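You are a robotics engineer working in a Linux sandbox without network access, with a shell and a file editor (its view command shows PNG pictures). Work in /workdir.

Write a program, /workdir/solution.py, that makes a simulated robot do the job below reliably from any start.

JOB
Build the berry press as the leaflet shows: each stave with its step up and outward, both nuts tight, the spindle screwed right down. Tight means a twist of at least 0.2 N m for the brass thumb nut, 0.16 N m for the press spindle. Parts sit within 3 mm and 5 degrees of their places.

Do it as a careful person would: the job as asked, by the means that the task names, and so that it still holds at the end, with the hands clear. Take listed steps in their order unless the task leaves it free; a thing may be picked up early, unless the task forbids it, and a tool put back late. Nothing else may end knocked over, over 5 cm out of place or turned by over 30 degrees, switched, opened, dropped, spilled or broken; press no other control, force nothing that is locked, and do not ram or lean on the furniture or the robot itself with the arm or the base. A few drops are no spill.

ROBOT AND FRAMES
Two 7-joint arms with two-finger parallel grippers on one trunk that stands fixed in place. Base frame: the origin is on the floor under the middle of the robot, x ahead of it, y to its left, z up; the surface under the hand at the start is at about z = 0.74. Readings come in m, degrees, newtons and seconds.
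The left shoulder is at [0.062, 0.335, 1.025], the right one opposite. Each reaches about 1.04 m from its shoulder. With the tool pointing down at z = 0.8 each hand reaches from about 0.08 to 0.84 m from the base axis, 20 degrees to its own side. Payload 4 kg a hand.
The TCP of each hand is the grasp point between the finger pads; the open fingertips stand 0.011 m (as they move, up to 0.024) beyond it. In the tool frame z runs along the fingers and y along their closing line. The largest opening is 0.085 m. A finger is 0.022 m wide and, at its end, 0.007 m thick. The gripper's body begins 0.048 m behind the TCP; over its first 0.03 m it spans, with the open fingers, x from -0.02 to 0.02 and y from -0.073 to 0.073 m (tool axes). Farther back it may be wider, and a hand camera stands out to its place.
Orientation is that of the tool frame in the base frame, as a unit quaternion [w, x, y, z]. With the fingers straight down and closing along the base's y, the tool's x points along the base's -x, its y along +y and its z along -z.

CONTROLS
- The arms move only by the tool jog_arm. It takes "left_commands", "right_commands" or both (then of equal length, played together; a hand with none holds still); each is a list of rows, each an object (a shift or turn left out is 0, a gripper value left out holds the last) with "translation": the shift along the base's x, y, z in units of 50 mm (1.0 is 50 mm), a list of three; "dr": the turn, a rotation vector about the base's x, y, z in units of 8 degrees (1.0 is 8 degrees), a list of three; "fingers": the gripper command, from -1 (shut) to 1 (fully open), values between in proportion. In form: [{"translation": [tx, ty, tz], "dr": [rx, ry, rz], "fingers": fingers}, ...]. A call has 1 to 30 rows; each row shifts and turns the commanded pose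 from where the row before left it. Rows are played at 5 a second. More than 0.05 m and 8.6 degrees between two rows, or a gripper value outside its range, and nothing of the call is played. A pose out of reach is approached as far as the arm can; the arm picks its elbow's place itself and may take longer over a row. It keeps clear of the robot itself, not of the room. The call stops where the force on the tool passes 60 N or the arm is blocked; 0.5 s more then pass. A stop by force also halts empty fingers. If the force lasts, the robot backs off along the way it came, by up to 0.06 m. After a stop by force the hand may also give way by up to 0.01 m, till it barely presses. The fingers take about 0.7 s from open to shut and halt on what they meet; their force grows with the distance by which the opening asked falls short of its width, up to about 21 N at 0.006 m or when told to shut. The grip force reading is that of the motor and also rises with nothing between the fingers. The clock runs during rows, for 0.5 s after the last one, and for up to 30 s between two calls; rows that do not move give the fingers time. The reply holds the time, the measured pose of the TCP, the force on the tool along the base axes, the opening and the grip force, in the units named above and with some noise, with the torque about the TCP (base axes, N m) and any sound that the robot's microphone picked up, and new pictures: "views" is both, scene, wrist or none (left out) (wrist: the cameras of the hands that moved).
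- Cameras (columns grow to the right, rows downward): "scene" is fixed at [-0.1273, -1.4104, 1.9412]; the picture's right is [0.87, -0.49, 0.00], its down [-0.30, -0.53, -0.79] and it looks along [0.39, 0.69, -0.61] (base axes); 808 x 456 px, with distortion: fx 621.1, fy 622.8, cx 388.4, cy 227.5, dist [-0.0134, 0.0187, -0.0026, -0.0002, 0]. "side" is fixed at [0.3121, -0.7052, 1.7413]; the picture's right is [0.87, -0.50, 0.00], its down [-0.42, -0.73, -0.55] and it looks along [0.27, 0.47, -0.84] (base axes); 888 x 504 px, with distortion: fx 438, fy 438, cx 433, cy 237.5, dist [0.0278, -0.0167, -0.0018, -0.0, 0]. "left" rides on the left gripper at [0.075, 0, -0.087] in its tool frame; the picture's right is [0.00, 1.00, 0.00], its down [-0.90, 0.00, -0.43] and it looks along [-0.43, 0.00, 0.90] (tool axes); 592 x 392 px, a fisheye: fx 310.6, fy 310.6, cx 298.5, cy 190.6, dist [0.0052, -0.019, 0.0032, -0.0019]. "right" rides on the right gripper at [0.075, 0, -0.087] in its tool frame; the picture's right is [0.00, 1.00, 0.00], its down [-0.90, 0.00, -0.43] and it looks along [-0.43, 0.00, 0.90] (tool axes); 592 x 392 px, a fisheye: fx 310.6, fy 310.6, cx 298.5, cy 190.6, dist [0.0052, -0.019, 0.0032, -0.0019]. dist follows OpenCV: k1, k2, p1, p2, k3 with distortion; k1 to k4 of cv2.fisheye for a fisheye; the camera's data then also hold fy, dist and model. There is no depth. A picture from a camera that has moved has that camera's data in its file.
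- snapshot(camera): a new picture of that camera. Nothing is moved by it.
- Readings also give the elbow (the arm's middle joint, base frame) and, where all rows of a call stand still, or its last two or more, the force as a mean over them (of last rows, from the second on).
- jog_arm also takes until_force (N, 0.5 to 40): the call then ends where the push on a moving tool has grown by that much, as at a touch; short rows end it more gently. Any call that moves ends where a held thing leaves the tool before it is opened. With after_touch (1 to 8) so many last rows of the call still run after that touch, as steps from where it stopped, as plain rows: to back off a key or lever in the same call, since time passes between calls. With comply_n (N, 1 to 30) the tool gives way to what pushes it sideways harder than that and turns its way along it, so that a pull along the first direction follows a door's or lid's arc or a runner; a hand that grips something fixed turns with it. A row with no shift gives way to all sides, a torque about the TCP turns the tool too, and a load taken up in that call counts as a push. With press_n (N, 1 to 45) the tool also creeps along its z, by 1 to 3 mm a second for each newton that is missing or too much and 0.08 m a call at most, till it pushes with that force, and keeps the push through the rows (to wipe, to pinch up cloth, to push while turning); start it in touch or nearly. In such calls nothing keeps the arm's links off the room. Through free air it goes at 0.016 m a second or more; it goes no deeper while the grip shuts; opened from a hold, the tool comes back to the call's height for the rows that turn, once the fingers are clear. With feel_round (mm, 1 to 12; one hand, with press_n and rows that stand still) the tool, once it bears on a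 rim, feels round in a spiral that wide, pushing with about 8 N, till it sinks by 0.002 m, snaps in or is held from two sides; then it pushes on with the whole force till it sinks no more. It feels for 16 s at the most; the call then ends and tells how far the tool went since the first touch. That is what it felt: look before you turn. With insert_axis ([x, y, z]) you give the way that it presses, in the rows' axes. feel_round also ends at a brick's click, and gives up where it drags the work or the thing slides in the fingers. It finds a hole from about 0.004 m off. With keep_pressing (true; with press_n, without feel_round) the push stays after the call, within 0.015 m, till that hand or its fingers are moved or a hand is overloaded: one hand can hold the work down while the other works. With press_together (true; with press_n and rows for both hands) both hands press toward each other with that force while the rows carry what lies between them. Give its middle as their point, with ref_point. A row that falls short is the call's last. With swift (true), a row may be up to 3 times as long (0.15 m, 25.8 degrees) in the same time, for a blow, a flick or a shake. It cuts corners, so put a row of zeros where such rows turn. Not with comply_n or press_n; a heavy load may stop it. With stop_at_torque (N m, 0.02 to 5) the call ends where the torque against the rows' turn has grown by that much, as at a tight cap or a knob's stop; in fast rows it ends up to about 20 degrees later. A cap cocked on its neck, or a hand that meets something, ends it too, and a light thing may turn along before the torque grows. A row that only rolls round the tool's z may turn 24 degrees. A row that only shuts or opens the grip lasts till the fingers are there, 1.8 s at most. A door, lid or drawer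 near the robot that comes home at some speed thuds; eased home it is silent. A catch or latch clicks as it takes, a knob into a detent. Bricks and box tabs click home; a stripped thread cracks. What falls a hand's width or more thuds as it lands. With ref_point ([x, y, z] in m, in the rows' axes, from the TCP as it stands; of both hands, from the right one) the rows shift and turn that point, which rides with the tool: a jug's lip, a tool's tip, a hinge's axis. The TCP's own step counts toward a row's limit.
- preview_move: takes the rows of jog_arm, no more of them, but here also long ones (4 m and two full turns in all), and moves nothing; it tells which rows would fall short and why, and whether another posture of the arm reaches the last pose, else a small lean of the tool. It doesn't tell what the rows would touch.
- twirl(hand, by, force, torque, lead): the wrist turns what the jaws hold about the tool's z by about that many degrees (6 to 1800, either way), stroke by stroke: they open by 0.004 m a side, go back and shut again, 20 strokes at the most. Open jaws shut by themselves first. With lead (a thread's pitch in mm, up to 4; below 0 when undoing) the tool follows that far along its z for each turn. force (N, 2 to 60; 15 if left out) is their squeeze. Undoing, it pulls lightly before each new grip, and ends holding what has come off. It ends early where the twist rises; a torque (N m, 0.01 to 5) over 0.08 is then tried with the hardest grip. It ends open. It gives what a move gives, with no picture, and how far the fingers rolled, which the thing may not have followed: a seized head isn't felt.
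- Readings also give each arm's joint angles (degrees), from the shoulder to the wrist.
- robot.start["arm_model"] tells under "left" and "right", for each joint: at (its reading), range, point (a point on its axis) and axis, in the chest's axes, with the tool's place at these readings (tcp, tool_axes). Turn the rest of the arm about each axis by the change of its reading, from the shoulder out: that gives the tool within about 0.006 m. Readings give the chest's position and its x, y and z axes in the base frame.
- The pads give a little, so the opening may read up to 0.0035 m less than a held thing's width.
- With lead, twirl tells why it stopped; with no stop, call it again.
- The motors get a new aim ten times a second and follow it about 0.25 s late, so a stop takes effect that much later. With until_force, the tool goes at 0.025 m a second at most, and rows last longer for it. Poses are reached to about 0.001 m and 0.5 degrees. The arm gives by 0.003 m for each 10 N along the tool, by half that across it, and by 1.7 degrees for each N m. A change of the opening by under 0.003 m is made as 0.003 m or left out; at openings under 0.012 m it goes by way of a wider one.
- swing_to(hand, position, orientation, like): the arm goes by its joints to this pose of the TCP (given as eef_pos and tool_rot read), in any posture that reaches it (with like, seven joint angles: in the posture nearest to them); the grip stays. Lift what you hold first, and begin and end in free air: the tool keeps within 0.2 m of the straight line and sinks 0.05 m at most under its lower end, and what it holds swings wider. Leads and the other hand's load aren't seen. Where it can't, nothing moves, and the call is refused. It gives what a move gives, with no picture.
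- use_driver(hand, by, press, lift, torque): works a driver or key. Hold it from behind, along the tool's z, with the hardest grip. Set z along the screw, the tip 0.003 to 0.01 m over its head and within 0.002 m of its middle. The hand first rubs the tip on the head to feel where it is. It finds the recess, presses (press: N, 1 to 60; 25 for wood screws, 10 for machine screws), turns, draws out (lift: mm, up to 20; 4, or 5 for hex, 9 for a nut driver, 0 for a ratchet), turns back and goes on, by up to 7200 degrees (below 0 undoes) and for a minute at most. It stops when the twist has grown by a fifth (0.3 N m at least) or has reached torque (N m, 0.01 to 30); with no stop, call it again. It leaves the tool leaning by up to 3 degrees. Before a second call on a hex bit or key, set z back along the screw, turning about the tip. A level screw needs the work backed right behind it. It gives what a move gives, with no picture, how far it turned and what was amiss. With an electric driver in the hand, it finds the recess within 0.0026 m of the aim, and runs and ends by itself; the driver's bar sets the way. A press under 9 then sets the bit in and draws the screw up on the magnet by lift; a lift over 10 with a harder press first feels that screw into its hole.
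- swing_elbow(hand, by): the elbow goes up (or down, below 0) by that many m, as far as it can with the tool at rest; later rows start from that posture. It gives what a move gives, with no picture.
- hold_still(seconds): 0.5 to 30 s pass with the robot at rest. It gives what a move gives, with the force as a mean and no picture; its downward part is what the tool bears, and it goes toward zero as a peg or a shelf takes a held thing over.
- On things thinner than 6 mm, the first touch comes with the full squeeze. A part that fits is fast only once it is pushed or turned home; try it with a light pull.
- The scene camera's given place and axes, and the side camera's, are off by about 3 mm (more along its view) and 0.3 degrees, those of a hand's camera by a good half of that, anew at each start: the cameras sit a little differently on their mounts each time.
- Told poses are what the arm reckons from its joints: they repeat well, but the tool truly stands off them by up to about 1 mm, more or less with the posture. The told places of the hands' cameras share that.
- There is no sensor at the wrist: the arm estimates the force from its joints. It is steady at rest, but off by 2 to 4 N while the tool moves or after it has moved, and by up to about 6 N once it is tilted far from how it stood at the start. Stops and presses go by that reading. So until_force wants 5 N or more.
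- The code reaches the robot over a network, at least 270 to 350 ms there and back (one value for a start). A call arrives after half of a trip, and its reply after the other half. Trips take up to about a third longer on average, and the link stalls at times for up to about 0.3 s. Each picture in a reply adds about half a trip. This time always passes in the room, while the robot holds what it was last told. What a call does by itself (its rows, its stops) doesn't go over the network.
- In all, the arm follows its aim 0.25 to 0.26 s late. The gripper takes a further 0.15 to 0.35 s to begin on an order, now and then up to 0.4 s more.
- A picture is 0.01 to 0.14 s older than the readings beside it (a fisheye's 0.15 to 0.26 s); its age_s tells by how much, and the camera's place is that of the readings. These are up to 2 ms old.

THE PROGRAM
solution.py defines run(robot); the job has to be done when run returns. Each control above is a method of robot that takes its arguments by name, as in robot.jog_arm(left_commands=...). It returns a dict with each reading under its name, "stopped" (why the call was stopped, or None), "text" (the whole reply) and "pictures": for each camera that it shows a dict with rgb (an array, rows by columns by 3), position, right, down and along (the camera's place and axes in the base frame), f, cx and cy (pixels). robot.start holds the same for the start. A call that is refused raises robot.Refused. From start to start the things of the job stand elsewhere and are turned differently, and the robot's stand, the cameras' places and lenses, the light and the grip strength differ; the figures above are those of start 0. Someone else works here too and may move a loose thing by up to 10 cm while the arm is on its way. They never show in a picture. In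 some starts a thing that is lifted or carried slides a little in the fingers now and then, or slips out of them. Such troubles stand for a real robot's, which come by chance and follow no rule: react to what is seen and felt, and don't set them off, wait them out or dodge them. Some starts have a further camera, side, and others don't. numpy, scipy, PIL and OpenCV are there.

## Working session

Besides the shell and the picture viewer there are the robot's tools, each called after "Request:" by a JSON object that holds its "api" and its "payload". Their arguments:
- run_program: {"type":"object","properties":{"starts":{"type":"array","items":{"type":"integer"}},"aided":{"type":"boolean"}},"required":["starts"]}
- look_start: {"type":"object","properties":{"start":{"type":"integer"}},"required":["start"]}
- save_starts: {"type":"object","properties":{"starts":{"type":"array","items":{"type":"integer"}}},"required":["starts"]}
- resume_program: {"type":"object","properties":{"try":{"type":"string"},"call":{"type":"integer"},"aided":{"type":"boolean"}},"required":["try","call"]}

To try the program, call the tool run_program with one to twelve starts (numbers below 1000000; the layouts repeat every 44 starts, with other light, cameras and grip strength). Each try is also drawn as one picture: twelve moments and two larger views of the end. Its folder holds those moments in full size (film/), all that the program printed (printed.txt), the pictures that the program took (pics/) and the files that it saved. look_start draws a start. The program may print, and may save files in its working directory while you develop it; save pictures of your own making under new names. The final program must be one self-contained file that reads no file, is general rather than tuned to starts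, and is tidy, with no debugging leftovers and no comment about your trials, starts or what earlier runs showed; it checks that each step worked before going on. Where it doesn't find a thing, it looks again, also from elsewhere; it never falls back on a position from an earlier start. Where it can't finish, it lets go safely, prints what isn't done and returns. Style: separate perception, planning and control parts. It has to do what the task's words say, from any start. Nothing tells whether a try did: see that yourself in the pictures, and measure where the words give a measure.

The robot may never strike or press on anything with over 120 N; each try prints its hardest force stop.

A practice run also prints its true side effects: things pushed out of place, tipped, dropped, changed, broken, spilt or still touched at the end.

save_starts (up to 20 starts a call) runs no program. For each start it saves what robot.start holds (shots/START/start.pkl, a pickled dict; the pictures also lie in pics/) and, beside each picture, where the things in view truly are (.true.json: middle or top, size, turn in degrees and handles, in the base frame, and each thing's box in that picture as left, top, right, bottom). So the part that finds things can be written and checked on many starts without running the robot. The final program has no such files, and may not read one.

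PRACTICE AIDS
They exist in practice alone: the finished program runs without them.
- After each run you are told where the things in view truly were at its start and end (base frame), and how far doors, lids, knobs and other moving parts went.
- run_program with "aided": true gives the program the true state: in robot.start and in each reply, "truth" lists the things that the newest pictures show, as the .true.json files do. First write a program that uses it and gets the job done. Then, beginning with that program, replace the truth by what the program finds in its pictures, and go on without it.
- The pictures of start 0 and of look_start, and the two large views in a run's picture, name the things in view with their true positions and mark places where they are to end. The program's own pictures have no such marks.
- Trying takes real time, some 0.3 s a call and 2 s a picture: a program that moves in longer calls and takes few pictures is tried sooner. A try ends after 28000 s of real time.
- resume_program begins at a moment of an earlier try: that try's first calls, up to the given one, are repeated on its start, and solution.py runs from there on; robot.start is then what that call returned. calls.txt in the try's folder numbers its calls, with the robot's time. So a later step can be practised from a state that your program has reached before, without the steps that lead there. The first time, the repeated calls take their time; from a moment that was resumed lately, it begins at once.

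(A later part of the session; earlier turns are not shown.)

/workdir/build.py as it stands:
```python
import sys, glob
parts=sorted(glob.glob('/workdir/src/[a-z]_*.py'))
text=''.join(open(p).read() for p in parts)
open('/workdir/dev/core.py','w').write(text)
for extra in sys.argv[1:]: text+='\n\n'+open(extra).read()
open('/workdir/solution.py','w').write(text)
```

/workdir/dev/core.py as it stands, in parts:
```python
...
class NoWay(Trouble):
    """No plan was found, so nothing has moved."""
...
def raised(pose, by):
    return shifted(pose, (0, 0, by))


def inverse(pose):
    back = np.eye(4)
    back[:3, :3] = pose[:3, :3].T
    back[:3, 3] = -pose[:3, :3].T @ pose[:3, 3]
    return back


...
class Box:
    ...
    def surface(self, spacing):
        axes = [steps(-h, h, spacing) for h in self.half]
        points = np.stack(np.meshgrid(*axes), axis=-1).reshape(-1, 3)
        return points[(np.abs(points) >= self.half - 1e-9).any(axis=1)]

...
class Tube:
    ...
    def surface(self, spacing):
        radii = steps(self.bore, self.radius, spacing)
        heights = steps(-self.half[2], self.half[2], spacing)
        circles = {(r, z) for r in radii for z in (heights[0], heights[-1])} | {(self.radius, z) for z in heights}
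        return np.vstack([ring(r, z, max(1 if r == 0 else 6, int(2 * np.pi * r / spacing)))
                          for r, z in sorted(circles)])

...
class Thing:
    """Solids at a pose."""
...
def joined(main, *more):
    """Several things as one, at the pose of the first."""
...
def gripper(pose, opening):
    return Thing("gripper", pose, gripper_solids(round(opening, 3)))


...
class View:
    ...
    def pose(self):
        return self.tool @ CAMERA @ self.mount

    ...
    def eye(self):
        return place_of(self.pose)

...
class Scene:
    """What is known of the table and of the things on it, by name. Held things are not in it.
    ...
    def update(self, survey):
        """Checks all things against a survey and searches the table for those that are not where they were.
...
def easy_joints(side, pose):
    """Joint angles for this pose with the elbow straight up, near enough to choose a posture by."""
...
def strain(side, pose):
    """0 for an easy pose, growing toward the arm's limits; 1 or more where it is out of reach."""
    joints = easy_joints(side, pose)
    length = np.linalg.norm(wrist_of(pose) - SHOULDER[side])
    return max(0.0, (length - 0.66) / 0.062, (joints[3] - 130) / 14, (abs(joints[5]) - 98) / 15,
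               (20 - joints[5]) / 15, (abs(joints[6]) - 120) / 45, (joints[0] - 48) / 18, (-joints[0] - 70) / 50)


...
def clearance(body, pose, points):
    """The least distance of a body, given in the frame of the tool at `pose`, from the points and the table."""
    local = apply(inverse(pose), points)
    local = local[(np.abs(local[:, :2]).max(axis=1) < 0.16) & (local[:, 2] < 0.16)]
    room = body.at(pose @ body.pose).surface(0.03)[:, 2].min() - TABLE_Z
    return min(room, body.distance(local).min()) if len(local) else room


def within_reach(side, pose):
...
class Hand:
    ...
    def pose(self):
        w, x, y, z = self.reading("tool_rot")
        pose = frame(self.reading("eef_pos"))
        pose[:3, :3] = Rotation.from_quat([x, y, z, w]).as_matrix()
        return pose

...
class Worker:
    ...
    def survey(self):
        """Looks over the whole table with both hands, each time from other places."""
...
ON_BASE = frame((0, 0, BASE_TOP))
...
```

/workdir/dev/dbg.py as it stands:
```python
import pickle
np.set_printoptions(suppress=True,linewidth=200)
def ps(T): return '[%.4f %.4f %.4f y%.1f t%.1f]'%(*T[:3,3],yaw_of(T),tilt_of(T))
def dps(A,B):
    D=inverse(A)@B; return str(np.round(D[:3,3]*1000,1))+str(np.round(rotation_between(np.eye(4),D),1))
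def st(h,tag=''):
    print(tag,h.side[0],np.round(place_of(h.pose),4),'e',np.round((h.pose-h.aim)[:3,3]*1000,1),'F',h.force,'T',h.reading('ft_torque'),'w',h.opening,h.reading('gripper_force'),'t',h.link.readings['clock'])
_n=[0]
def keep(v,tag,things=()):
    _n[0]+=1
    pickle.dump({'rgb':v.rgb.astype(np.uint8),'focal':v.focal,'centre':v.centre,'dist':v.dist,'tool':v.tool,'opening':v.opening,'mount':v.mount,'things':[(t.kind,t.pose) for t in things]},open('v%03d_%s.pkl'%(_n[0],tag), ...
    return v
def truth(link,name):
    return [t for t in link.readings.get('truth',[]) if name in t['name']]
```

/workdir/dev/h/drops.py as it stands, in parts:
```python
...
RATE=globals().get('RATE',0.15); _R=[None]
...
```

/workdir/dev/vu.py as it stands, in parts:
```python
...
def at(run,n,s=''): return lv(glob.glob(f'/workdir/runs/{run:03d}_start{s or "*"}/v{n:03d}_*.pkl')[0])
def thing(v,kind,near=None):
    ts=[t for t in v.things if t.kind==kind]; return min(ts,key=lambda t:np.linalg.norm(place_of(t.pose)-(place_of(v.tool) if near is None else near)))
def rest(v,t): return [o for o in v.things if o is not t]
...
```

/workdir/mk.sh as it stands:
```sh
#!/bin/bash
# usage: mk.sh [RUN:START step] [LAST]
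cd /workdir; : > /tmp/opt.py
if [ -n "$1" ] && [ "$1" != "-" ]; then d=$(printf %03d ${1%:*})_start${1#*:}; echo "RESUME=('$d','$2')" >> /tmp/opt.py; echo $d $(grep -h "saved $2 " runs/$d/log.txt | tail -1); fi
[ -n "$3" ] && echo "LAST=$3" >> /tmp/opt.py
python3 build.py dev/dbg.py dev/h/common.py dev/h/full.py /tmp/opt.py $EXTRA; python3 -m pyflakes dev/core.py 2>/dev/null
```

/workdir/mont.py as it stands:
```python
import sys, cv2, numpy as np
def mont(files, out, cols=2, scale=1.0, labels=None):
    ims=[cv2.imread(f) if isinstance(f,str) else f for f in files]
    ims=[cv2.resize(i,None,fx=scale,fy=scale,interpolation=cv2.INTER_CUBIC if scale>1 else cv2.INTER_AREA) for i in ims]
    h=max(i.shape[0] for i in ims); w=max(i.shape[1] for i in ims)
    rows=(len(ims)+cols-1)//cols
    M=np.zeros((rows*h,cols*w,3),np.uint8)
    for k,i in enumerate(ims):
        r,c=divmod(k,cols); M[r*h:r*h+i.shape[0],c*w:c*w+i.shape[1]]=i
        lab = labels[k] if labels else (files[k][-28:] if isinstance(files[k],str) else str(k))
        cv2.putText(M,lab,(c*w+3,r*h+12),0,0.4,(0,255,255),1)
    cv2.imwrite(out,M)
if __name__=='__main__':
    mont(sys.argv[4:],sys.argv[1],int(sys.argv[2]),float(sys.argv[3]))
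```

Request:
{"api": "run_program", "payload": {"starts": [1,2,3,5,9,13,14,16,17,18,19,21], "aided": true}}

```text
start 1: the program ran to its end; ended at 1180 s after 449 calls; force stops 0; side effects: none; picture: runs/059_start1/film.png
truly, at the start (base frame, m): press base middle [0.6, 0.015, 0.836], turned -91.0 degrees; juice pan middle [0.574, 0.225, 0.755], turned -90.0 degrees; basket stave middle [0.558, -0.251, 0.792], turned -90.0 degrees; basket stave middle [0.558, -0.293, 0.792], turned -90.0 degrees; basket stave middle [0.558, -0.335, 0.792], turned -90.0 degrees; basket stave middle [0.558, -0.377, 0.792], turned -90.0 degrees; basket stave middle [0.558, -0.419, 0.792], turned -90.0 degrees; basket stave middle [0.61, -0.251, 0.792], turned -90.0 degrees; basket stave middle [0.61, -0.293, 0.792], turned -90.0 degrees; basket stave middle [0.61, -0.335, 0.792], turned -90.0 degrees; basket stave middle [0.61, -0.377, 0.792], turned -90.0 degrees; basket stave middle [0.61, -0.419, 0.792], turned -90.0 degrees; green hoop middle [0.561, 0.377, 0.748], turned -157.0 degrees; press stamp middle [0.429, 0.306, 0.788], turned -1.0 degrees; press post middle [0.338, 0.405, 0.802], turned -90.0 degrees; press post middle [0.382, 0.177, 0.802], turned -108.0 degrees
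truly, at the end (base frame, m): press base middle [0.47, -0.001, 0.836], turned -91.0 degrees; juice pan middle [0.648, 0.225, 0.755], turned 150.0 degrees; basket stave middle [0.558, -0.251, 0.792], turned -90.0 degrees; basket stave middle [0.558, -0.293, 0.792], turned -90.0 degrees; basket stave middle [0.558, -0.335, 0.792], turned -90.0 degrees; basket stave middle [0.558, -0.377, 0.792], turned -90.0 degrees; basket stave middle [0.558, -0.419, 0.792], turned -90.0 degrees; basket stave middle [0.61, -0.251, 0.792], turned -90.0 degrees; basket stave middle [0.61, -0.293, 0.792], turned -90.0 degrees; basket stave middle [0.61, -0.335, 0.792], turned -90.0 degrees; basket stave middle [0.61, -0.377, 0.792], turned -90.0 degrees; basket stave middle [0.61, -0.419, 0.792], turned -90.0 degrees; green hoop middle [0.561, 0.377, 0.748], turned -157.0 degrees; press stamp middle [0.429, 0.306, 0.788], turned -1.0 degrees; press post middle [0.338, 0.405, 0.802], turned -90.0 degrees; press post middle [0.382, 0.177, 0.802], turned -108.0 degrees
Trouble: the fingers did not get hold of the nut 2.
Trouble: there is no free way for the hand.
Trouble: no hand can move the pan.
Trouble: no hand can move the pan.
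Trouble: no hand can move the pan.
Trouble: no hand can move the pan.
Trouble: no hand can move the pan.
Trouble: no hand can move the pan.
Trouble: no hand can move the pan.
Giving up, as it failed 8 times. Not done: the pan, checking the cameras, the stave in slot 4, the stave in slot 5, the stave in slot 6, the stave in slot 7, the stave in slot 8, the stave in slot 9, the stave in slot 10, the stave in slot 1, the stave in slot 2, the stave in slot 3, the hoop, the stamp, post 1, post 2, the beam, starting nut 1, tightening nut 1, starting nut 2, tightening nut 2, starting the spindle, screwing the spindle down.

start 2: the program ran to its end; ended at 1615 s after 536 calls; force stops 0; side effects: none; picture: runs/059_start2/film.png
truly, at the start (base frame, m): press base middle [0.616, 0.005, 0.836], turned -95.0 degrees; juice pan middle [0.658, 0.254, 0.755], turned -78.0 degrees; basket stave middle [0.571, -0.181, 0.792], turned -88.0 degrees; basket stave middle [0.573, -0.223, 0.792], turned -88.0 degrees; basket stave middle [0.575, -0.264, 0.792], turned -88.0 degrees; basket stave middle [0.576, -0.306, 0.792], turned -88.0 degrees; basket stave middle [0.578, -0.348, 0.792], turned -88.0 degrees; basket stave middle [0.623, -0.178, 0.792], turned -88.0 degrees; basket stave middle [0.625, -0.22, 0.792], turned -88.0 degrees; basket stave middle [0.627, -0.262, 0.792], turned -88.0 degrees; basket stave middle [0.628, -0.304, 0.792], turned -88.0 degrees; basket stave middle [0.63, -0.346, 0.792], turned -88.0 degrees; green hoop middle [0.7, 0.45, 0.748], turned -144.0 degrees; press stamp middle [0.45, 0.348, 0.788], turned -135.0 degrees; press post middle [0.452, 0.49, 0.802], turned 146.0 degrees; press post middle [0.598, 0.475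, 0.802], turned -95.0 degrees
truly, at the end (base frame, m): press base middle [0.451, 0.02, 0.836], turned -96.0 degrees; juice pan middle [0.436, 0.021, 0.783], turned -96.0 degrees; basket stave middle [0.572, -0.18, 0.792], turned -88.0 degrees; basket stave middle [0.599, -0.214, 0.799], turned -82.0 degrees; basket stave middle [0.576, -0.264, 0.792], turned -88.0 degrees; basket stave middle [0.462, -0.023, 0.819], turned 13.0 degrees; basket stave middle [0.532, -0.323, 0.746], turned -173.0 degrees; basket stave middle [0.623, -0.178, 0.792], turned -88.0 degrees; basket stave middle [0.63, -0.22, 0.793], turned -88.0 degrees; basket stave middle [0.627, -0.262, 0.792], turned -88.0 degrees; basket stave middle [0.629, -0.304, 0.792], turned -88.0 degrees; basket stave middle [0.63, -0.346, 0.792], turned -88.0 degrees; green hoop middle [0.7, 0.45, 0.748], turned -144.0 degrees; press stamp middle [0.45, 0.348, 0.788], turned -135.0 degrees; press post middle [0.452, 0.49, 0.802], turned 146.0 degrees; press post middle [0.598, 0.475, 0.802], turned -95.0 degrees
Trouble: the right hand dropped it (harness).
Trouble: the right hand dropped it (harness).
Trouble: the right hand dropped it (harness).
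Trouble: no hand can move the stave.
Trouble: no hand can move the stave.
Trouble: no hand can move the stave.
Trouble: the fingers met something on the way to the stave 5.
Trouble: no hand can move the stave.
Trouble: no hand can move the stave.
Giving up, as it failed 8 times. Not done: the stave in slot 5, the stave in slot 6, the stave in slot 7, the stave in slot 8, the stave in slot 9, the stave in slot 10, the stave in slot 1, the stave in slot 2, the stave in slot 3, the hoop, the stamp, post 1, post 2, the beam, starting nut 1, tightening nut 1, starting nut 2, tightening nut 2, starting the spindle, screwing the spindle down.

start 3: the program ran to its end; ended at 2333 s after 984 calls; force stops 0; side effects: none; picture: runs/059_start3/film.png
truly, at the start (base frame, m): press base middle [0.681, -0.037, 0.836], turned -89.0 degrees; juice pan middle [0.691, 0.207, 0.755], turned -94.0 degrees; basket stave middle [0.727, -0.24, 0.792], turned -120.0 degrees; basket stave middle [0.705, -0.276, 0.792], turned -120.0 degrees; basket stave middle [0.684, -0.313, 0.792], turned -120.0 degrees; basket stave middle [0.663, -0.349, 0.792], turned -120.0 degrees; basket stave middle [0.642, -0.385, 0.792], turned -120.0 degrees; basket stave middle [0.772, -0.267, 0.792], turned -120.0 degrees; basket stave middle [0.75, -0.303, 0.792], turned -120.0 degrees; basket stave middle [0.729, -0.339, 0.792], turned -120.0 degrees; basket stave middle [0.708, -0.375, 0.792], turned -120.0 degrees; basket stave middle [0.686, -0.411, 0.792], turned -120.0 degrees; green hoop middle [0.738, 0.393, 0.748], turned -81.0 degrees; press stamp middle [0.455, 0.146, 0.788], turned 3.0 degrees; press post middle [0.499, 0.349, 0.802], turned 20.0 degrees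; press post middle [0.563, 0.166, 0.802], turned 78.0 degrees
truly, at the end (base frame, m): press base middle [0.478, 0.001, 0.836], turned -90.0 degrees; juice pan middle [0.463, 0.001, 0.783], turned -91.0 degrees; basket stave middle [0.435, 0.002, 0.819], turned -91.0 degrees; basket stave middle [0.493, 0.042, 0.819], turned 161.0 degrees; basket stave middle [0.523, 0.001, 0.819], turned 89.0 degrees; basket stave middle [0.514, -0.025, 0.819], turned 53.0 degrees; basket stave middle [0.492, -0.041, 0.819], turned 17.0 degrees; basket stave middle [0.465, -0.04, 0.819], turned -19.0 degrees; basket stave middle [0.443, -0.024, 0.819], turned -55.0 degrees; basket stave middle [0.444, 0.028, 0.819], turned -127.0 degrees; basket stave middle [0.466, 0.043, 0.819], turned -163.0 degrees; basket stave middle [0.515, 0.026, 0.819], turned 126.0 degrees; green hoop middle [0.479, 0.0, 0.855], turned -83.0 degrees; press stamp middle [0.48, 0.002, 0.838], turned 2.0 degrees; press post middle [0.478, -0.099, 0.83], turned -18.0 degrees; press post middle [0.478, 0.101, 0.83], turned 38.0 degrees
Trouble: the right hand dropped it (harness).
Trouble: the right hand dropped it (harness).
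Trouble: no hand can move the nut.
Trouble: no hand can move the nut.
Trouble: no hand can move the nut.
Trouble: no hand can move the nut.
Trouble: no hand can move the nut.
Trouble: no hand can move the nut.
Trouble: no hand can move the nut.
Giving up, as it failed 8 times. Not done: starting nut 1, tightening nut 1, starting nut 2, tightening nut 2, starting the spindle, screwing the spindle down.

start 5: the program ran to its end; ended at 1148 s after 433 calls; force stops 0; side effects: none; picture: runs/059_start5/film.png
truly, at the start (base frame, m): press base middle [0.576, 0.033, 0.836], turned -92.0 degrees; juice pan middle [0.543, 0.297, 0.755], turned -95.0 degrees; basket stave middle [0.564, -0.144, 0.792], turned -96.0 degrees; basket stave middle [0.559, -0.186, 0.792], turned -96.0 degrees; basket stave middle [0.555, -0.228, 0.792], turned -96.0 degrees; basket stave middle [0.55, -0.269, 0.792], turned -96.0 degrees; basket stave middle [0.546, -0.311, 0.792], turned -96.0 degrees; basket stave middle [0.616, -0.15, 0.792], turned -96.0 degrees; basket stave middle [0.611, -0.192, 0.792], turned -96.0 degrees; basket stave middle [0.607, -0.233, 0.792], turned -96.0 degrees; basket stave middle [0.602, -0.275, 0.792], turned -96.0 degrees; basket stave middle [0.597, -0.317, 0.792], turned -96.0 degrees; green hoop middle [0.598, 0.473, 0.748], turned 63.0 degrees; press stamp middle [0.378, 0.372, 0.788], turned -66.0 degrees; press post middle [0.424, 0.212, 0.802], turned -5.0 degrees; press post middle [0.414, 0.455, 0.802], turned 87.0 degrees
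truly, at the end (base frame, m): press base middle [0.44, 0.019, 0.836], turned -92.0 degrees; juice pan middle [0.544, 0.297, 0.755], turned -95.0 degrees; basket stave middle [0.564, -0.144, 0.792], turned -96.0 degrees; basket stave middle [0.559, -0.186, 0.792], turned -96.0 degrees; basket stave middle [0.555, -0.228, 0.792], turned -96.0 degrees; basket stave middle [0.55, -0.269, 0.792], turned -96.0 degrees; basket stave middle [0.546, -0.311, 0.792], turned -96.0 degrees; basket stave middle [0.616, -0.15, 0.792], turned -96.0 degrees; basket stave middle [0.611, -0.192, 0.792], turned -96.0 degrees; basket stave middle [0.607, -0.233, 0.792], turned -96.0 degrees; basket stave middle [0.602, -0.275, 0.792], turned -96.0 degrees; basket stave middle [0.597, -0.317, 0.792], turned -96.0 degrees; green hoop middle [0.598, 0.473, 0.748], turned 63.0 degrees; press stamp middle [0.378, 0.372, 0.788], turned -66.0 degrees; press post middle [0.424, 0.212, 0.802], turned -5.0 degrees; press post middle [0.414, 0.455, 0.802], turned 87.0 degrees
Trouble: the right hand dropped it (harness).
Trouble: the left hand dropped it (harness).
Trouble: no hand can move the pan.
Trouble: no hand can move the pan.
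Trouble: no hand can move the pan.
Trouble: the pan is not seen where it was.
Trouble: no hand can move the pan.
Trouble: no hand can move the pan.
Trouble: no hand can move the pan.
Giving up, as it failed 8 times. Not done: the pan, checking the cameras, the stave in slot 4, the stave in slot 5, the stave in slot 6, the stave in slot 7, the stave in slot 8, the stave in slot 9, the stave in slot 10, the stave in slot 1, the stave in slot 2, the stave in slot 3, the hoop, the stamp, post 1, post 2, the beam, starting nut 1, tightening nut 1, starting nut 2, tightening nut 2, starting the spindle, screwing the spindle down.

start 9: the program ran to its end; ended at 3305 s after 1350 calls; force stops 0; side effects: none; picture: runs/059_start9/film.png
truly, at the start (base frame, m): press base middle [0.611, -0.021, 0.836], turned -83.0 degrees; juice pan middle [0.62, 0.231, 0.755], turned -75.0 degrees; basket stave middle [0.568, -0.257, 0.792], turned -79.0 degrees; basket stave middle [0.576, -0.298, 0.792], turned -79.0 degrees; basket stave middle [0.584, -0.339, 0.792], turned -79.0 degrees; basket stave middle [0.592, -0.38, 0.792], turned -79.0 degrees; basket stave middle [0.6, -0.422, 0.792], turned -79.0 degrees; basket stave middle [0.62, -0.247, 0.792], turned -79.0 degrees; basket stave middle [0.627, -0.288, 0.792], turned -79.0 degrees; basket stave middle [0.635, -0.329, 0.792], turned -79.0 degrees; basket stave middle [0.643, -0.371, 0.792], turned -79.0 degrees; basket stave middle [0.651, -0.412, 0.792], turned -79.0 degrees; green hoop middle [0.683, 0.439, 0.748], turned -89.0 degrees; press stamp middle [0.402, 0.247, 0.788], turned -169.0 degrees; press post middle [0.433, 0.424, 0.802], turned 176.0 degrees; press post middle [0.38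, 0.047, 0.802], turned -30.0 degrees
truly, at the end (base frame, m): press base middle [0.441, 0.039, 0.836], turned -82.0 degrees; juice pan middle [0.424, 0.039, 0.783], turned -82.0 degrees; basket stave middle [0.46, 0.002, 0.819], turned 26.0 degrees; basket stave middle [0.479, 0.021, 0.819], turned 62.0 degrees; basket stave middle [0.484, 0.048, 0.819], turned 98.0 degrees; basket stave middle [0.472, 0.072, 0.819], turned 134.0 degrees; basket stave middle [0.448, 0.085, 0.819], turned 170.0 degrees; basket stave middle [0.421, 0.081, 0.819], turned -154.0 degrees; basket stave middle [0.402, 0.062, 0.819], turned -118.0 degrees; basket stave middle [0.397, 0.035, 0.819], turned -81.0 degrees; basket stave middle [0.409, 0.011, 0.819], turned -46.0 degrees; basket stave middle [0.433, -0.002, 0.819], turned -10.0 degrees; green hoop middle [0.44, 0.04, 0.855], turned -142.0 degrees; press stamp middle [0.44, 0.041, 0.838], turned 167.0 degrees; press post middle [0.429, 0.138, 0.83], turned 155.0 degrees; press post middle [0.455, -0.06, 0.83], turned -55.0 degrees
Trouble: the right hand dropped it (harness).
Trouble: no hand can move the pan.
Trouble: no hand can move the pan.
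Trouble: no hand can move the pan.
Trouble: no hand can move the pan.
Trouble: no hand can move the pan.
Trouble: no hand can move the pan.
Trouble: the right hand dropped it (harness).
Trouble: the right hand dropped it (harness).
Trouble: the left hand dropped it (harness).
The press is built.

start 13: the program ran to its end; ended at 1076 s after 408 calls; force stops 0; side effects: none; picture: runs/059_start13/film.png
truly, at the start (base frame, m): press base middle [0.639, -0.035, 0.836], turned -93.0 degrees; juice pan middle [0.568, 0.211, 0.755], turned -85.0 degrees; basket stave middle [0.64, -0.243, 0.792], turned -107.0 degrees; basket stave middle [0.628, -0.284, 0.792], turned -107.0 degrees; basket stave middle [0.616, -0.324, 0.792], turned -107.0 degrees; basket stave middle [0.603, -0.364, 0.792], turned -107.0 degrees; basket stave middle [0.591, -0.404, 0.792], turned -107.0 degrees; basket stave middle [0.69, -0.259, 0.792], turned -107.0 degrees; basket stave middle [0.678, -0.299, 0.792], turned -107.0 degrees; basket stave middle [0.665, -0.339, 0.792], turned -107.0 degrees; basket stave middle [0.653, -0.379, 0.792], turned -107.0 degrees; basket stave middle [0.64, -0.419, 0.792], turned -107.0 degrees; green hoop middle [0.716, 0.361, 0.748], turned 87.0 degrees; press stamp middle [0.402, 0.168, 0.788], turned -164.0 degrees; press post middle [0.494, 0.42, 0.802], turned 18.0 degrees; press post middle [0.454, 0.081, 0.802], turned -162.0 degrees
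truly, at the end (base frame, m): press base middle [0.431, -0.04, 0.836], turned -93.0 degrees; juice pan middle [0.523, 0.578, 0.755], turned -120.0 degrees; basket stave middle [0.64, -0.243, 0.792], turned -107.0 degrees; basket stave middle [0.628, -0.284, 0.792], turned -107.0 degrees; basket stave middle [0.616, -0.324, 0.792], turned -107.0 degrees; basket stave middle [0.603, -0.364, 0.792], turned -107.0 degrees; basket stave middle [0.591, -0.404, 0.792], turned -107.0 degrees; basket stave middle [0.69, -0.259, 0.792], turned -107.0 degrees; basket stave middle [0.678, -0.299, 0.792], turned -107.0 degrees; basket stave middle [0.665, -0.339, 0.792], turned -107.0 degrees; basket stave middle [0.653, -0.379, 0.792], turned -107.0 degrees; basket stave middle [0.64, -0.419, 0.792], turned -107.0 degrees; green hoop middle [0.716, 0.361, 0.748], turned 87.0 degrees; press stamp middle [0.402, 0.168, 0.788], turned -164.0 degrees; press post middle [0.494, 0.42, 0.802], turned 18.0 degrees; press post middle [0.579, 0.361, 0.802], turned -106.0 degrees
Trouble: there is no free way for the hand.
Trouble: no hand can move the pan.
Trouble: no hand can move the pan.
Trouble: no hand can move the pan.
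Trouble: no hand can move the pan.
Trouble: no hand can move the pan.
Trouble: no hand can move the pan.
Trouble: no hand can move the pan.
Giving up, as it failed 8 times. Not done: the pan, checking the cameras, the stave in slot 4, the stave in slot 5, the stave in slot 6, the stave in slot 7, the stave in slot 8, the stave in slot 9, the stave in slot 10, the stave in slot 1, the stave in slot 2, the stave in slot 3, the hoop, the stamp, post 1, post 2, the beam, starting nut 1, tightening nut 1, starting nut 2, tightening nut 2, starting the spindle, screwing the spindle down.

start 14: the program ran to its end; ended at 2012 s after 829 calls; force stops 0; side effects: none; picture: runs/059_start14/film.png
truly, at the start (base frame, m): press base middle [0.594, 0.005, 0.836], turned -98.0 degrees; juice pan middle [0.582, 0.231, 0.755], turned -91.0 degrees; basket stave middle [0.622, -0.233, 0.792], turned -109.0 degrees; basket stave middle [0.608, -0.272, 0.792], turned -109.0 degrees; basket stave middle [0.595, -0.312, 0.792], turned -109.0 degrees; basket stave middle [0.581, -0.352, 0.792], turned -109.0 degrees; basket stave middle [0.567, -0.391, 0.792], turned -109.0 degrees; basket stave middle [0.671, -0.25, 0.792], turned -109.0 degrees; basket stave middle [0.658, -0.289, 0.792], turned -109.0 degrees; basket stave middle [0.644, -0.329, 0.792], turned -109.0 degrees; basket stave middle [0.63, -0.369, 0.792], turned -109.0 degrees; basket stave middle [0.616, -0.408, 0.792], turned -109.0 degrees; green hoop middle [0.659, 0.377, 0.748], turned 98.0 degrees; press stamp middle [0.372, 0.301, 0.788], turned -102.0 degrees; press post middle [0.453, 0.259, 0.802], turned -88.0 degrees; press post middle [0.506, 0.386, 0.802], turned 55.0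 degrees
truly, at the end (base frame, m): press base middle [0.469, -0.021, 0.836], turned -98.0 degrees; juice pan middle [0.453, -0.018, 0.783], turned -98.0 degrees; basket stave middle [0.462, 0.023, 0.819], turned -170.0 degrees; basket stave middle [0.508, 0.001, 0.819], turned 118.0 degrees; basket stave middle [0.513, -0.026, 0.819], turned 82.0 degrees; basket stave middle [0.501, -0.05, 0.819], turned 46.0 degrees; basket stave middle [0.478, -0.063, 0.819], turned 10.0 degrees; basket stave middle [0.451, -0.06, 0.819], turned -25.0 degrees; basket stave middle [0.431, -0.041, 0.819], turned -62.0 degrees; basket stave middle [0.426, -0.014, 0.819], turned -98.0 degrees; basket stave middle [0.438, 0.011, 0.819], turned -134.0 degrees; basket stave middle [0.489, 0.019, 0.819], turned 154.0 degrees; green hoop middle [0.469, -0.02, 0.855], turned 58.0 degrees; press stamp middle [0.469, -0.02, 0.838], turned -142.0 degrees; press post middle [0.455, -0.12, 0.83], turned 170.0 degrees; press post middle [0.483, 0.078, 0.83], turned 15.0 degrees
Trouble: the left hand dropped it (harness).
The press is built.

start 16: the program ran to its end; ended at 1416 s after 525 calls; force stops 0; side effects: none; picture: runs/059_start16/film.png
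truly, at the start (base frame, m): press base middle [0.572, -0.043, 0.836], turned 95.0 degrees; juice pan middle [0.576, 0.188, 0.755], turned -100.0 degrees; basket stave middle [0.61, -0.231, 0.792], turned -105.0 degrees; basket stave middle [0.599, -0.271, 0.792], turned -105.0 degrees; basket stave middle [0.588, -0.312, 0.792], turned -105.0 degrees; basket stave middle [0.577, -0.352, 0.792], turned -105.0 degrees; basket stave middle [0.566, -0.393, 0.792], turned -105.0 degrees; basket stave middle [0.661, -0.244, 0.792], turned -105.0 degrees; basket stave middle [0.65, -0.285, 0.792], turned -105.0 degrees; basket stave middle [0.638, -0.325, 0.792], turned -105.0 degrees; basket stave middle [0.627, -0.366, 0.792], turned -105.0 degrees; basket stave middle [0.616, -0.407, 0.792], turned -105.0 degrees; green hoop middle [0.736, 0.39, 0.748], turned -76.0 degrees; press stamp middle [0.374, 0.171, 0.788], turned -79.0 degrees; press post middle [0.396, 0.283, 0.802], turned -54.0 degrees; press post middle [0.527, 0.414, 0.802], turned -126.0 degrees
truly, at the end (base frame, m): press base middle [0.479, -0.021, 0.836], turned 80.0 degrees; juice pan middle [0.508, -0.592, 0.755], turned 60.0 degrees; basket stave middle [0.61, -0.231, 0.792], turned -105.0 degrees; basket stave middle [0.599, -0.271, 0.792], turned -105.0 degrees; basket stave middle [0.588, -0.312, 0.792], turned -105.0 degrees; basket stave middle [0.577, -0.352, 0.792], turned -105.0 degrees; basket stave middle [0.566, -0.393, 0.792], turned -105.0 degrees; basket stave middle [0.661, -0.244, 0.792], turned -105.0 degrees; basket stave middle [0.65, -0.285, 0.792], turned -105.0 degrees; basket stave middle [0.638, -0.325, 0.792], turned -105.0 degrees; basket stave middle [0.627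, -0.366, 0.792], turned -105.0 degrees; basket stave middle [0.616, -0.407, 0.792], turned -105.0 degrees; green hoop middle [0.736, 0.39, 0.748], turned -76.0 degrees; press stamp middle [0.374, 0.171, 0.788], turned -79.0 degrees; press post middle [0.396, 0.283, 0.802], turned -54.0 degrees; press post middle [0.527, 0.414, 0.802], turned -126.0 degrees
Trouble: the beam is not seen where it was.
Trouble: there is no free way for the hand.
Trouble: no hand can move the pan.
Trouble: the pan has not been found.
Trouble: no hand can move the pan.
Trouble: no hand can move the pan.
Trouble: the pan has not been found.
Trouble: no hand can move the pan.
Trouble: the pan is not seen where it was.
Giving up, as it failed 8 times. Not done: the pan, checking the cameras, the stave in slot 4, the stave in slot 5, the stave in slot 6, the stave in slot 7, the stave in slot 8, the stave in slot 9, the stave in slot 10, the stave in slot 1, the stave in slot 2, the stave in slot 3, the hoop, the stamp, post 1, post 2, the beam, starting nut 1, tightening nut 1, starting nut 2, tightening nut 2, starting the spindle, screwing the spindle down.

start 17: the program ran to its end; ended at 2986 s after 1198 calls; force stops 0; side effects: none; picture: runs/059_start17/film.png
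truly, at the start (base frame, m): press base middle [0.591, -0.096, 0.836], turned 90.0 degrees; juice pan middle [0.633, 0.149, 0.755], turned -112.0 degrees; basket stave middle [0.584, -0.351, 0.792], turned -96.0 degrees; basket stave middle [0.579, -0.392, 0.792], turned -96.0 degrees; basket stave middle [0.575, -0.434, 0.792], turned -96.0 degrees; basket stave middle [0.57, -0.476, 0.792], turned -96.0 degrees; basket stave middle [0.565, -0.518, 0.792], turned -96.0 degrees; basket stave middle [0.636, -0.357, 0.792], turned -96.0 degrees; basket stave middle [0.631, -0.398, 0.792], turned -96.0 degrees; basket stave middle [0.626, -0.44, 0.792], turned -96.0 degrees; basket stave middle [0.622, -0.482, 0.792], turned -96.0 degrees; basket stave middle [0.617, -0.523, 0.792], turned -96.0 degrees; green hoop middle [0.706, 0.372, 0.748], turned -28.0 degrees; press stamp middle [0.409, 0.136, 0.788], turned 99.0 degrees; press post middle [0.363, -0.199, 0.802], turned -115.0 degrees; press post middle [0.468, 0.32, 0.802], turned -131.0 degrees
truly, at the end (base frame, m): press base middle [0.479, -0.06, 0.836], turned 59.0 degrees; juice pan middle [0.493, -0.067, 0.783], turned 59.0 degrees; basket stave middle [0.442, -0.036, 0.819], turned -121.0 degrees; basket stave middle [0.489, -0.016, 0.819], turned 168.0 degrees; basket stave middle [0.462, -0.018, 0.819], turned -157.0 degrees; basket stave middle [0.435, -0.062, 0.819], turned -85.0 degrees; basket stave middle [0.446, -0.087, 0.819], turned -49.0 degrees; basket stave middle [0.517, -0.081, 0.819], turned 59.0 degrees; basket stave middle [0.469, -0.101, 0.819], turned -13.0 degrees; basket stave middle [0.497, -0.099, 0.819], turned 23.0 degrees; basket stave middle [0.523, -0.054, 0.819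], turned 95.0 degrees; basket stave middle [0.512, -0.03, 0.819], turned 132.0 degrees; green hoop middle [0.479, -0.06, 0.855], turned -98.0 degrees; press stamp middle [0.479, -0.058, 0.838], turned 71.0 degrees; press post middle [0.529, 0.027, 0.83], turned -84.0 degrees; press post middle [0.427, -0.146, 0.83], turned 140.0 degrees
Trouble: the right hand dropped it (harness).
Trouble: the right hand dropped it (harness).
Trouble: no hand can move the stave.
Trouble: the right hand dropped it (harness).
Trouble: the right hand dropped it (harness).
Trouble: the left hand dropped it (harness).
Trouble: the left hand dropped it (harness).
The press is built.

start 18: the program ran to its end; ended at 2840 s after 1196 calls; force stops 0; side effects: none; picture: runs/059_start18/film.png
truly, at the start (base frame, m): press base middle [0.637, 0.005, 0.836], turned -79.0 degrees; juice pan middle [0.622, 0.228, 0.755], turned -92.0 degrees; basket stave middle [0.6, -0.242, 0.792], turned -78.0 degrees; basket stave middle [0.609, -0.283, 0.792], turned -78.0 degrees; basket stave middle [0.618, -0.324, 0.792], turned -78.0 degrees; basket stave middle [0.627, -0.365, 0.792], turned -78.0 degrees; basket stave middle [0.635, -0.406, 0.792], turned -78.0 degrees; basket stave middle [0.651, -0.231, 0.792], turned -78.0 degrees; basket stave middle [0.66, -0.272, 0.792], turned -78.0 degrees; basket stave middle [0.669, -0.313, 0.792], turned -78.0 degrees; basket stave middle [0.677, -0.354, 0.792], turned -78.0 degrees; basket stave middle [0.686, -0.395, 0.792], turned -78.0 degrees; green hoop middle [0.824, 0.375, 0.748], turned 41.0 degrees; press stamp middle [0.478, 0.186, 0.788], turned -83.0 degrees; press post middle [0.469, 0.327, 0.802], turned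 -25.0 degrees; press post middle [0.542, 0.358, 0.802], turned -59.0 degrees
truly, at the end (base frame, m): press base middle [0.46, -0.02, 0.836], turned -94.0 degrees; juice pan middle [0.444, -0.02, 0.783], turned -94.0 degrees; basket stave middle [0.471, -0.063, 0.819], turned 14.0 degrees; basket stave middle [0.494, -0.049, 0.819], turned 49.0 degrees; basket stave middle [0.504, -0.024, 0.819], turned 86.0 degrees; basket stave middle [0.497, 0.002, 0.819], turned 122.0 degrees; basket stave middle [0.477, 0.019, 0.819], turned 158.0 degrees; basket stave middle [0.45, 0.022, 0.819], turned -166.0 degrees; basket stave middle [0.427, 0.007, 0.819], turned -130.0 degrees; basket stave middle [0.417, -0.017, 0.819], turned -94.0 degrees; basket stave middle [0.423, -0.044, 0.819], turned -59.0 degrees; basket stave middle [0.444, -0.062, 0.819], turned -23.0 degrees; green hoop middle [0.461, -0.02, 0.855], turned -83.0 degrees; press stamp middle [0.46, -0.02, 0.838], turned -90.0 degrees; press post middle [0.452, -0.12, 0.83], turned -122.0 degrees; press post middle [0.467, 0.079, 0.83], turned -100.0 degrees
Trouble: the right hand stopped in row 19 (right hand): the held thing left the tool; the commanded pose is now the measured one.
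Trouble: the right hand dropped it (harness).
Trouble: the right hand dropped it (harness).
Trouble: the right hand falls short of its aim.
Trouble: the nut 1 is not seen where it was.
Trouble: the nut 1 has not been found.
Trouble: the nut 1 is not seen where it was.
Trouble: the nut 1 is not seen in the fingers.
Trouble: the left hand dropped it (harness).
Trouble: the left hand dropped it (harness).
Trouble: the fingers did not get hold of the nut 1.
Giving up, as it failed 8 times. Not done: starting nut 2, tightening nut 2, starting the spindle, screwing the spindle down.

start 19: the program ran to its end; ended at 3316 s after 1371 calls; force stops 0; side effects: none; picture: runs/059_start19/film.png
truly, at the start (base frame, m): press base middle [0.656, -0.017, 0.836], turned -89.0 degrees; juice pan middle [0.67, 0.219, 0.755], turned -95.0 degrees; basket stave middle [0.691, -0.206, 0.792], turned -107.0 degrees; basket stave middle [0.679, -0.246, 0.792], turned -107.0 degrees; basket stave middle [0.667, -0.286, 0.792], turned -107.0 degrees; basket stave middle [0.655, -0.326, 0.792], turned -107.0 degrees; basket stave middle [0.643, -0.366, 0.792], turned -107.0 degrees; basket stave middle [0.741, -0.221, 0.792], turned -107.0 degrees; basket stave middle [0.729, -0.261, 0.792], turned -107.0 degrees; basket stave middle [0.717, -0.301, 0.792], turned -107.0 degrees; basket stave middle [0.704, -0.341, 0.792], turned -107.0 degrees; basket stave middle [0.692, -0.381, 0.792], turned -107.0 degrees; green hoop middle [0.591, 0.374, 0.748], turned -15.0 degrees; press stamp middle [0.442, 0.303, 0.788], turned 75.0 degrees; press post middle [0.477, 0.14, 0.802], turned -161.0 degrees; press post middle [0.472, 0.423, 0.802], turned 123.0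 degrees
truly, at the end (base frame, m): press base middle [0.481, 0.002, 0.836], turned -90.0 degrees; juice pan middle [0.464, 0.004, 0.783], turned -90.0 degrees; basket stave middle [0.466, 0.045, 0.819], turned -162.0 degrees; basket stave middle [0.516, 0.029, 0.819], turned 126.0 degrees; basket stave middle [0.524, 0.004, 0.819], turned 90.0 degrees; basket stave middle [0.516, -0.022, 0.819], turned 54.0 degrees; basket stave middle [0.494, -0.038, 0.819], turned 18.0 degrees; basket stave middle [0.467, -0.038, 0.819], turned -17.0 degrees; basket stave middle [0.445, -0.022, 0.819], turned -53.0 degrees; basket stave middle [0.436, 0.003, 0.819], turned -89.0 degrees; basket stave middle [0.444, 0.03, 0.819], turned -126.0 degrees; basket stave middle [0.494, 0.045, 0.82], turned 162.0 degrees; green hoop middle [0.48, 0.005, 0.855], turned -47.0 degrees; press stamp middle [0.481, 0.004, 0.838], turned 39.0 degrees; press post middle [0.48, 0.102, 0.83], turned -165.0 degrees; press post middle [0.481, -0.098, 0.83], turned -82.0 degrees
Trouble: the stave 4 does not go all the way down.
Trouble: the right hand dropped it (harness).
Trouble: the left hand dropped it (harness).
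Trouble: the post 1 does not go all the way down.
Trouble: the left hand dropped it (harness).
Trouble: there is no free way for the hand.
Trouble: there is no free way for the hand.
Trouble: the right hand dropped it (harness).
The press is built.

start 21: the program ran to its end; ended at 1063 s after 405 calls; force stops 0; side effects: none; picture: runs/059_start21/film.png
truly, at the start (base frame, m): press base middle [0.592, -0.104, 0.836], turned -92.0 degrees; juice pan middle [0.474, 0.114, 0.755], turned -96.0 degrees; basket stave middle [0.56, -0.333, 0.792], turned -90.0 degrees; basket stave middle [0.56, -0.375, 0.792], turned -90.0 degrees; basket stave middle [0.56, -0.417, 0.792], turned -90.0 degrees; basket stave middle [0.56, -0.459, 0.792], turned -90.0 degrees; basket stave middle [0.56, -0.501, 0.792], turned -90.0 degrees; basket stave middle [0.612, -0.332, 0.792], turned -90.0 degrees; basket stave middle [0.612, -0.374, 0.792], turned -90.0 degrees; basket stave middle [0.612, -0.416, 0.792], turned -90.0 degrees; basket stave middle [0.612, -0.458, 0.792], turned -90.0 degrees; basket stave middle [0.612, -0.5, 0.792], turned -90.0 degrees; green hoop middle [0.646, 0.273, 0.748], turned 83.0 degrees; press stamp middle [0.441, 0.358, 0.788], turned 177.0 degrees; press post middle [0.328, 0.036, 0.802], turned 24.0 degrees; press post middle [0.411, -0.031, 0.802], turned 71.0 degrees
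truly, at the end (base frame, m): press base middle [0.48, 0.0, 0.836], turned -92.0 degrees; juice pan middle [0.544, 0.495, 0.755], turned -119.0 degrees; basket stave middle [0.56, -0.333, 0.792], turned -90.0 degrees; basket stave middle [0.56, -0.375, 0.792], turned -90.0 degrees; basket stave middle [0.56, -0.417, 0.792], turned -90.0 degrees; basket stave middle [0.56, -0.459, 0.792], turned -90.0 degrees; basket stave middle [0.56, -0.501, 0.792], turned -90.0 degrees; basket stave middle [0.612, -0.332, 0.792], turned -90.0 degrees; basket stave middle [0.612, -0.374, 0.792], turned -90.0 degrees; basket stave middle [0.612, -0.416, 0.792], turned -90.0 degrees; basket stave middle [0.612, -0.458, 0.792], turned -90.0 degrees; basket stave middle [0.612, -0.5, 0.792], turned -90.0 degrees; green hoop middle [0.646, 0.273, 0.748], turned 83.0 degrees; press stamp middle [0.441, 0.358, 0.788], turned 177.0 degrees; press post middle [0.328, 0.036, 0.802], turned 24.0 degrees; press post middle [0.328, 0.171, 0.802], turned 103.0 degrees
Trouble: there is no free way for the hand.
Trouble: no hand can move the pan.
Trouble: no hand can move the pan.
Trouble: no hand can move the pan.
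Trouble: no hand can move the pan.
Trouble: no hand can move the pan.
Trouble: no hand can move the pan.
Trouble: no hand can move the pan.
Giving up, as it failed 8 times. Not done: the pan, checking the cameras, the stave in slot 4, the stave in slot 5, the stave in slot 6, the stave in slot 7, the stave in slot 8, the stave in slot 9, the stave in slot 10, the stave in slot 1, the stave in slot 2, the stave in slot 3, the hoop, the stamp, post 1, post 2, the beam, starting nut 1, tightening nut 1, starting nut 2, tightening nut 2, starting the spindle, screwing the spindle down.
```

```bash
cd /workdir
for s in 1 13 16 21 5; do echo "## $s"; grep -v TRUTH runs/059_start$s/log.txt | grep -E "grip pan|hunt pan|no free way|DROP" | head -6 | cut -c1-170; done
```

```text
## 1
[166] grip pan left [0.5914 0.2259 0.7739 y18.1 t150.0] lean30
[169] TROUBLE there is no free way for the hand < <lambda> line_up travel low_route route
[202] hunt pan 10 [0.6419 0.2104 0.7653 y60.3 t174.1] mid [0.649 0.225 0.751] 37s
[213] hunt pan 13 [0.6401 0.2113 0.7694 y57.8 t178.9] mid [0.649 0.225 0.755] 34s
[241] hunt pan 10 [0.6401 0.2140 0.7681 y59.8 t171.3] mid [0.649 0.226 0.752] 34s
[252] hunt pan 13 [0.6401 0.2110 0.7695 y59.5 t178.6] mid [0.648 0.225 0.755] 54s
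## 13
[126] grip pan left [0.5866 0.2121 0.7729 y22.7 t150.0] lean30
[129] TROUBLE there is no free way for the hand < <lambda> line_up travel low_route route
[162] hunt pan 10 [0.5376 0.5687 0.7378 y149.1 t7.1] mid [0.523 0.578 0.751] 31s
[172] hunt pan 13 [0.5352 0.5708 0.7679 y149.7 t174.7] mid [0.522 0.578 0.751] 33s
[200] hunt pan 10 [0.5353 0.5708 0.7693 y149.8 t174.5] mid [0.523 0.579 0.753] 33s
[211] hunt pan 13 [0.5371 0.5695 0.7703 y148.1 t179.8] mid [0.523 0.578 0.755] 35s
## 16
[150] grip pan right [0.5901 0.1864 0.7734 y-172.0 t150.0] lean30
[153] TROUBLE there is no free way for the hand < <lambda> line_up travel low_route route
[187] hunt pan 10 NONE 29s
[196] hunt pan 13 [0.4971 -0.5705 0.7617 y-70.1 t29.3] mid [ 0.509 -0.587  0.77 ] 37s
[205] hunt pan 16 [0.4925 -0.5828 0.7660 y-27.5 t179.1] mid [ 0.507 -0.59   0.751] 48s
[233] hunt pan 10 [0.7564 0.0464 0.8001 y99.4 t90.6] mid [0.739 0.058 0.793] 14s
## 21
[57] grip pan left [0.4904 0.1119 0.7729 y-23.8 t150.0] lean30
[123] grip pan left [0.5591 0.4875 0.7730 y18.0 t150.0] lean30
[126] TROUBLE there is no free way for the hand < <lambda> line_up travel low_route route
[159] hunt pan 10 [0.5551 0.4874 0.7628 y115.1 t170.9] mid [0.551 0.502 0.747] 11s
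[169] hunt pan 13 [0.5562 0.4874 0.7655 y148.8 t178.2] mid [0.543 0.495 0.75 ] 35s
[197] hunt pan 10 [0.5585 0.4904 0.7658 y150.5 t175.8] mid [0.545 0.497 0.75 ] 26s
## 5
[64] DROP beam [0.4108 -0.2939 0.8760 y23.5 t0.3] None
[147] grip pan left [0.5610 0.2951 0.7728 y-22.5 t150.0] lean30
[149] DROP pan [0.5592 0.2963 0.7600 y175.4 t0.2] None
[178] hunt pan 10 [0.5585 0.2961 0.7644 y175.1 t179.1] mid [0.543 0.298 0.749] 29s
[189] hunt pan 13 [0.5674 0.2955 0.7644 y-176.0 t168.5] mid [0.549 0.295 0.753] 30s
[217] hunt pan 10 [0.5583 0.2948 0.7688 y174.7 t174.0] mid [0.544 0.297 0.752] 14s
```

```bash
cd /workdir/dev; cat >> vu.py <<'E'
def state(run,s,tag):
    d=pickle.load(open(f'runs/{run:03d}_start{s}/s_{tag}.pkl','rb'))
    S=Scene(); S.things={n:Thing(k,p) for n,(k,p) in d['things'].items()}; S.__dict__.update(d['scene']); return S,d
E
cat > t6.py <<'E'
from vu import *
for s,n,side in ((1,169,'left'),(13,129,'left'),(21,126,'left')):
    v=at(59,n,s); pan=[t for t in v.things if t.kind=='pan'][-1]; oth=rest(v,pan); pts=np.vstack([t.surface() for t in oth])
    load=pan.at(inverse(v.tool)@pan.pose); body=joined(gripper(np.eye(4),v.opening),load)
    base=thing(v,'base'); end=raised(base.pose@ON_BASE@inverse(load.pose),0.028)
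    print(s,ps(v.tool),ps(end),np.round(easy_joints(side,end)),'%.2f'%strain(side,end),'%.3f'%clearance(body,end,pts))
    for z in (0.05,0.1,0.15,0.2):
        b=within_reach(side,raised(end,z)); print('   ',z,ps(b),np.round(easy_joints(side,b)),'%.2f'%strain(side,b),'%.3f'%clearance(body,b,pts))
    for f in (route,low_route):
        try: print(f.__name__,[ps(p) for p in f(side,v.tool,end,body,pts)])
        except Trouble as e: print(f.__name__,e)
E
python3 t6.py | cut -c1-250
```

```text
1 [0.5914 0.2253 0.8029 y18.0 t149.8] [0.4725 0.0003 0.8292 y16.8 t150.0] [ 27.  57.   0.  62. -20.  84. -37.] 0.00 0.016
    0.05 [0.4725 0.0003 0.8792 y16.8 t150.0] [ 27.  54.   0.  59. -20.  89. -39.] 0.00 0.022
    0.1 [0.4725 0.0003 0.9292 y16.8 t150.0] [ 27.  51.   0.  56. -20.  95. -42.] 0.00 0.029
    0.15 [0.4725 0.0003 0.9792 y16.8 t150.0] [ 27.  49.   0.  50. -21. 102. -44.] 0.28 0.034
    0.2 [0.4725 0.0003 1.0292 y16.8 t150.0] [ 27.  48.   0.  43. -22. 110. -47.] 0.80 0.072
route there is no free way for the hand
low_route there is no free way for the hand
13 [0.5863 0.2119 0.8031 y22.7 t150.2] [0.4332 -0.0393 0.8292 y14.9 t150.0] [ 32.  56.   0.  65. -22.  81. -39.] 0.00 0.016
    0.05 [0.4332 -0.0393 0.8792 y14.9 t150.0] [ 32.  52.   0.  63. -22.  86. -42.] 0.00 0.022
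    0.1 [0.4332 -0.0393 0.9292 y14.9 t150.0] [ 32.  50.   0.  59. -22.  93. -44.] 0.00 0.029
    0.15 [0.4332 -0.0393 0.9792 y14.9 t150.0] [ 32.  47.   0.  54. -22.  99. -47.] 0.09 0.034
    0.2 [0.4332 -0.0393 1.0292 y14.9 t150.0] [ 32.  46.   0.  47. -22. 107. -50.] 0.59 0.072
route there is no free way for the hand
low_route there is no free way for the hand
21 [0.5589 0.4865 0.8025 y18.1 t150.2] [0.4826 0.0005 0.8297 y15.4 t150.0] [ 27.  59.   0.  58. -20.  86. -37.] 0.00 0.016
    0.05 [0.4826 0.0005 0.8797 y15.4 t150.0] [ 27.  56.   0.  56. -20.  92. -39.] 0.00 0.022
    0.1 [0.4826 0.0005 0.9297 y15.4 t150.0] [ 27.  53.   0.  52. -20.  98. -41.] 0.05 0.029
    0.15 [0.4826 0.0005 0.9797 y15.4 t150.0] [ 27.  51.   0.  46. -20. 105. -44.] 0.46 0.034
    0.2 [0.4826 0.0005 1.0297 y15.4 t150.0] [ 27.  51.   0.  38. -21. 113. -47.] 1.00 0.072
route there is no free way for the hand
low_route there is no free way for the hand
```

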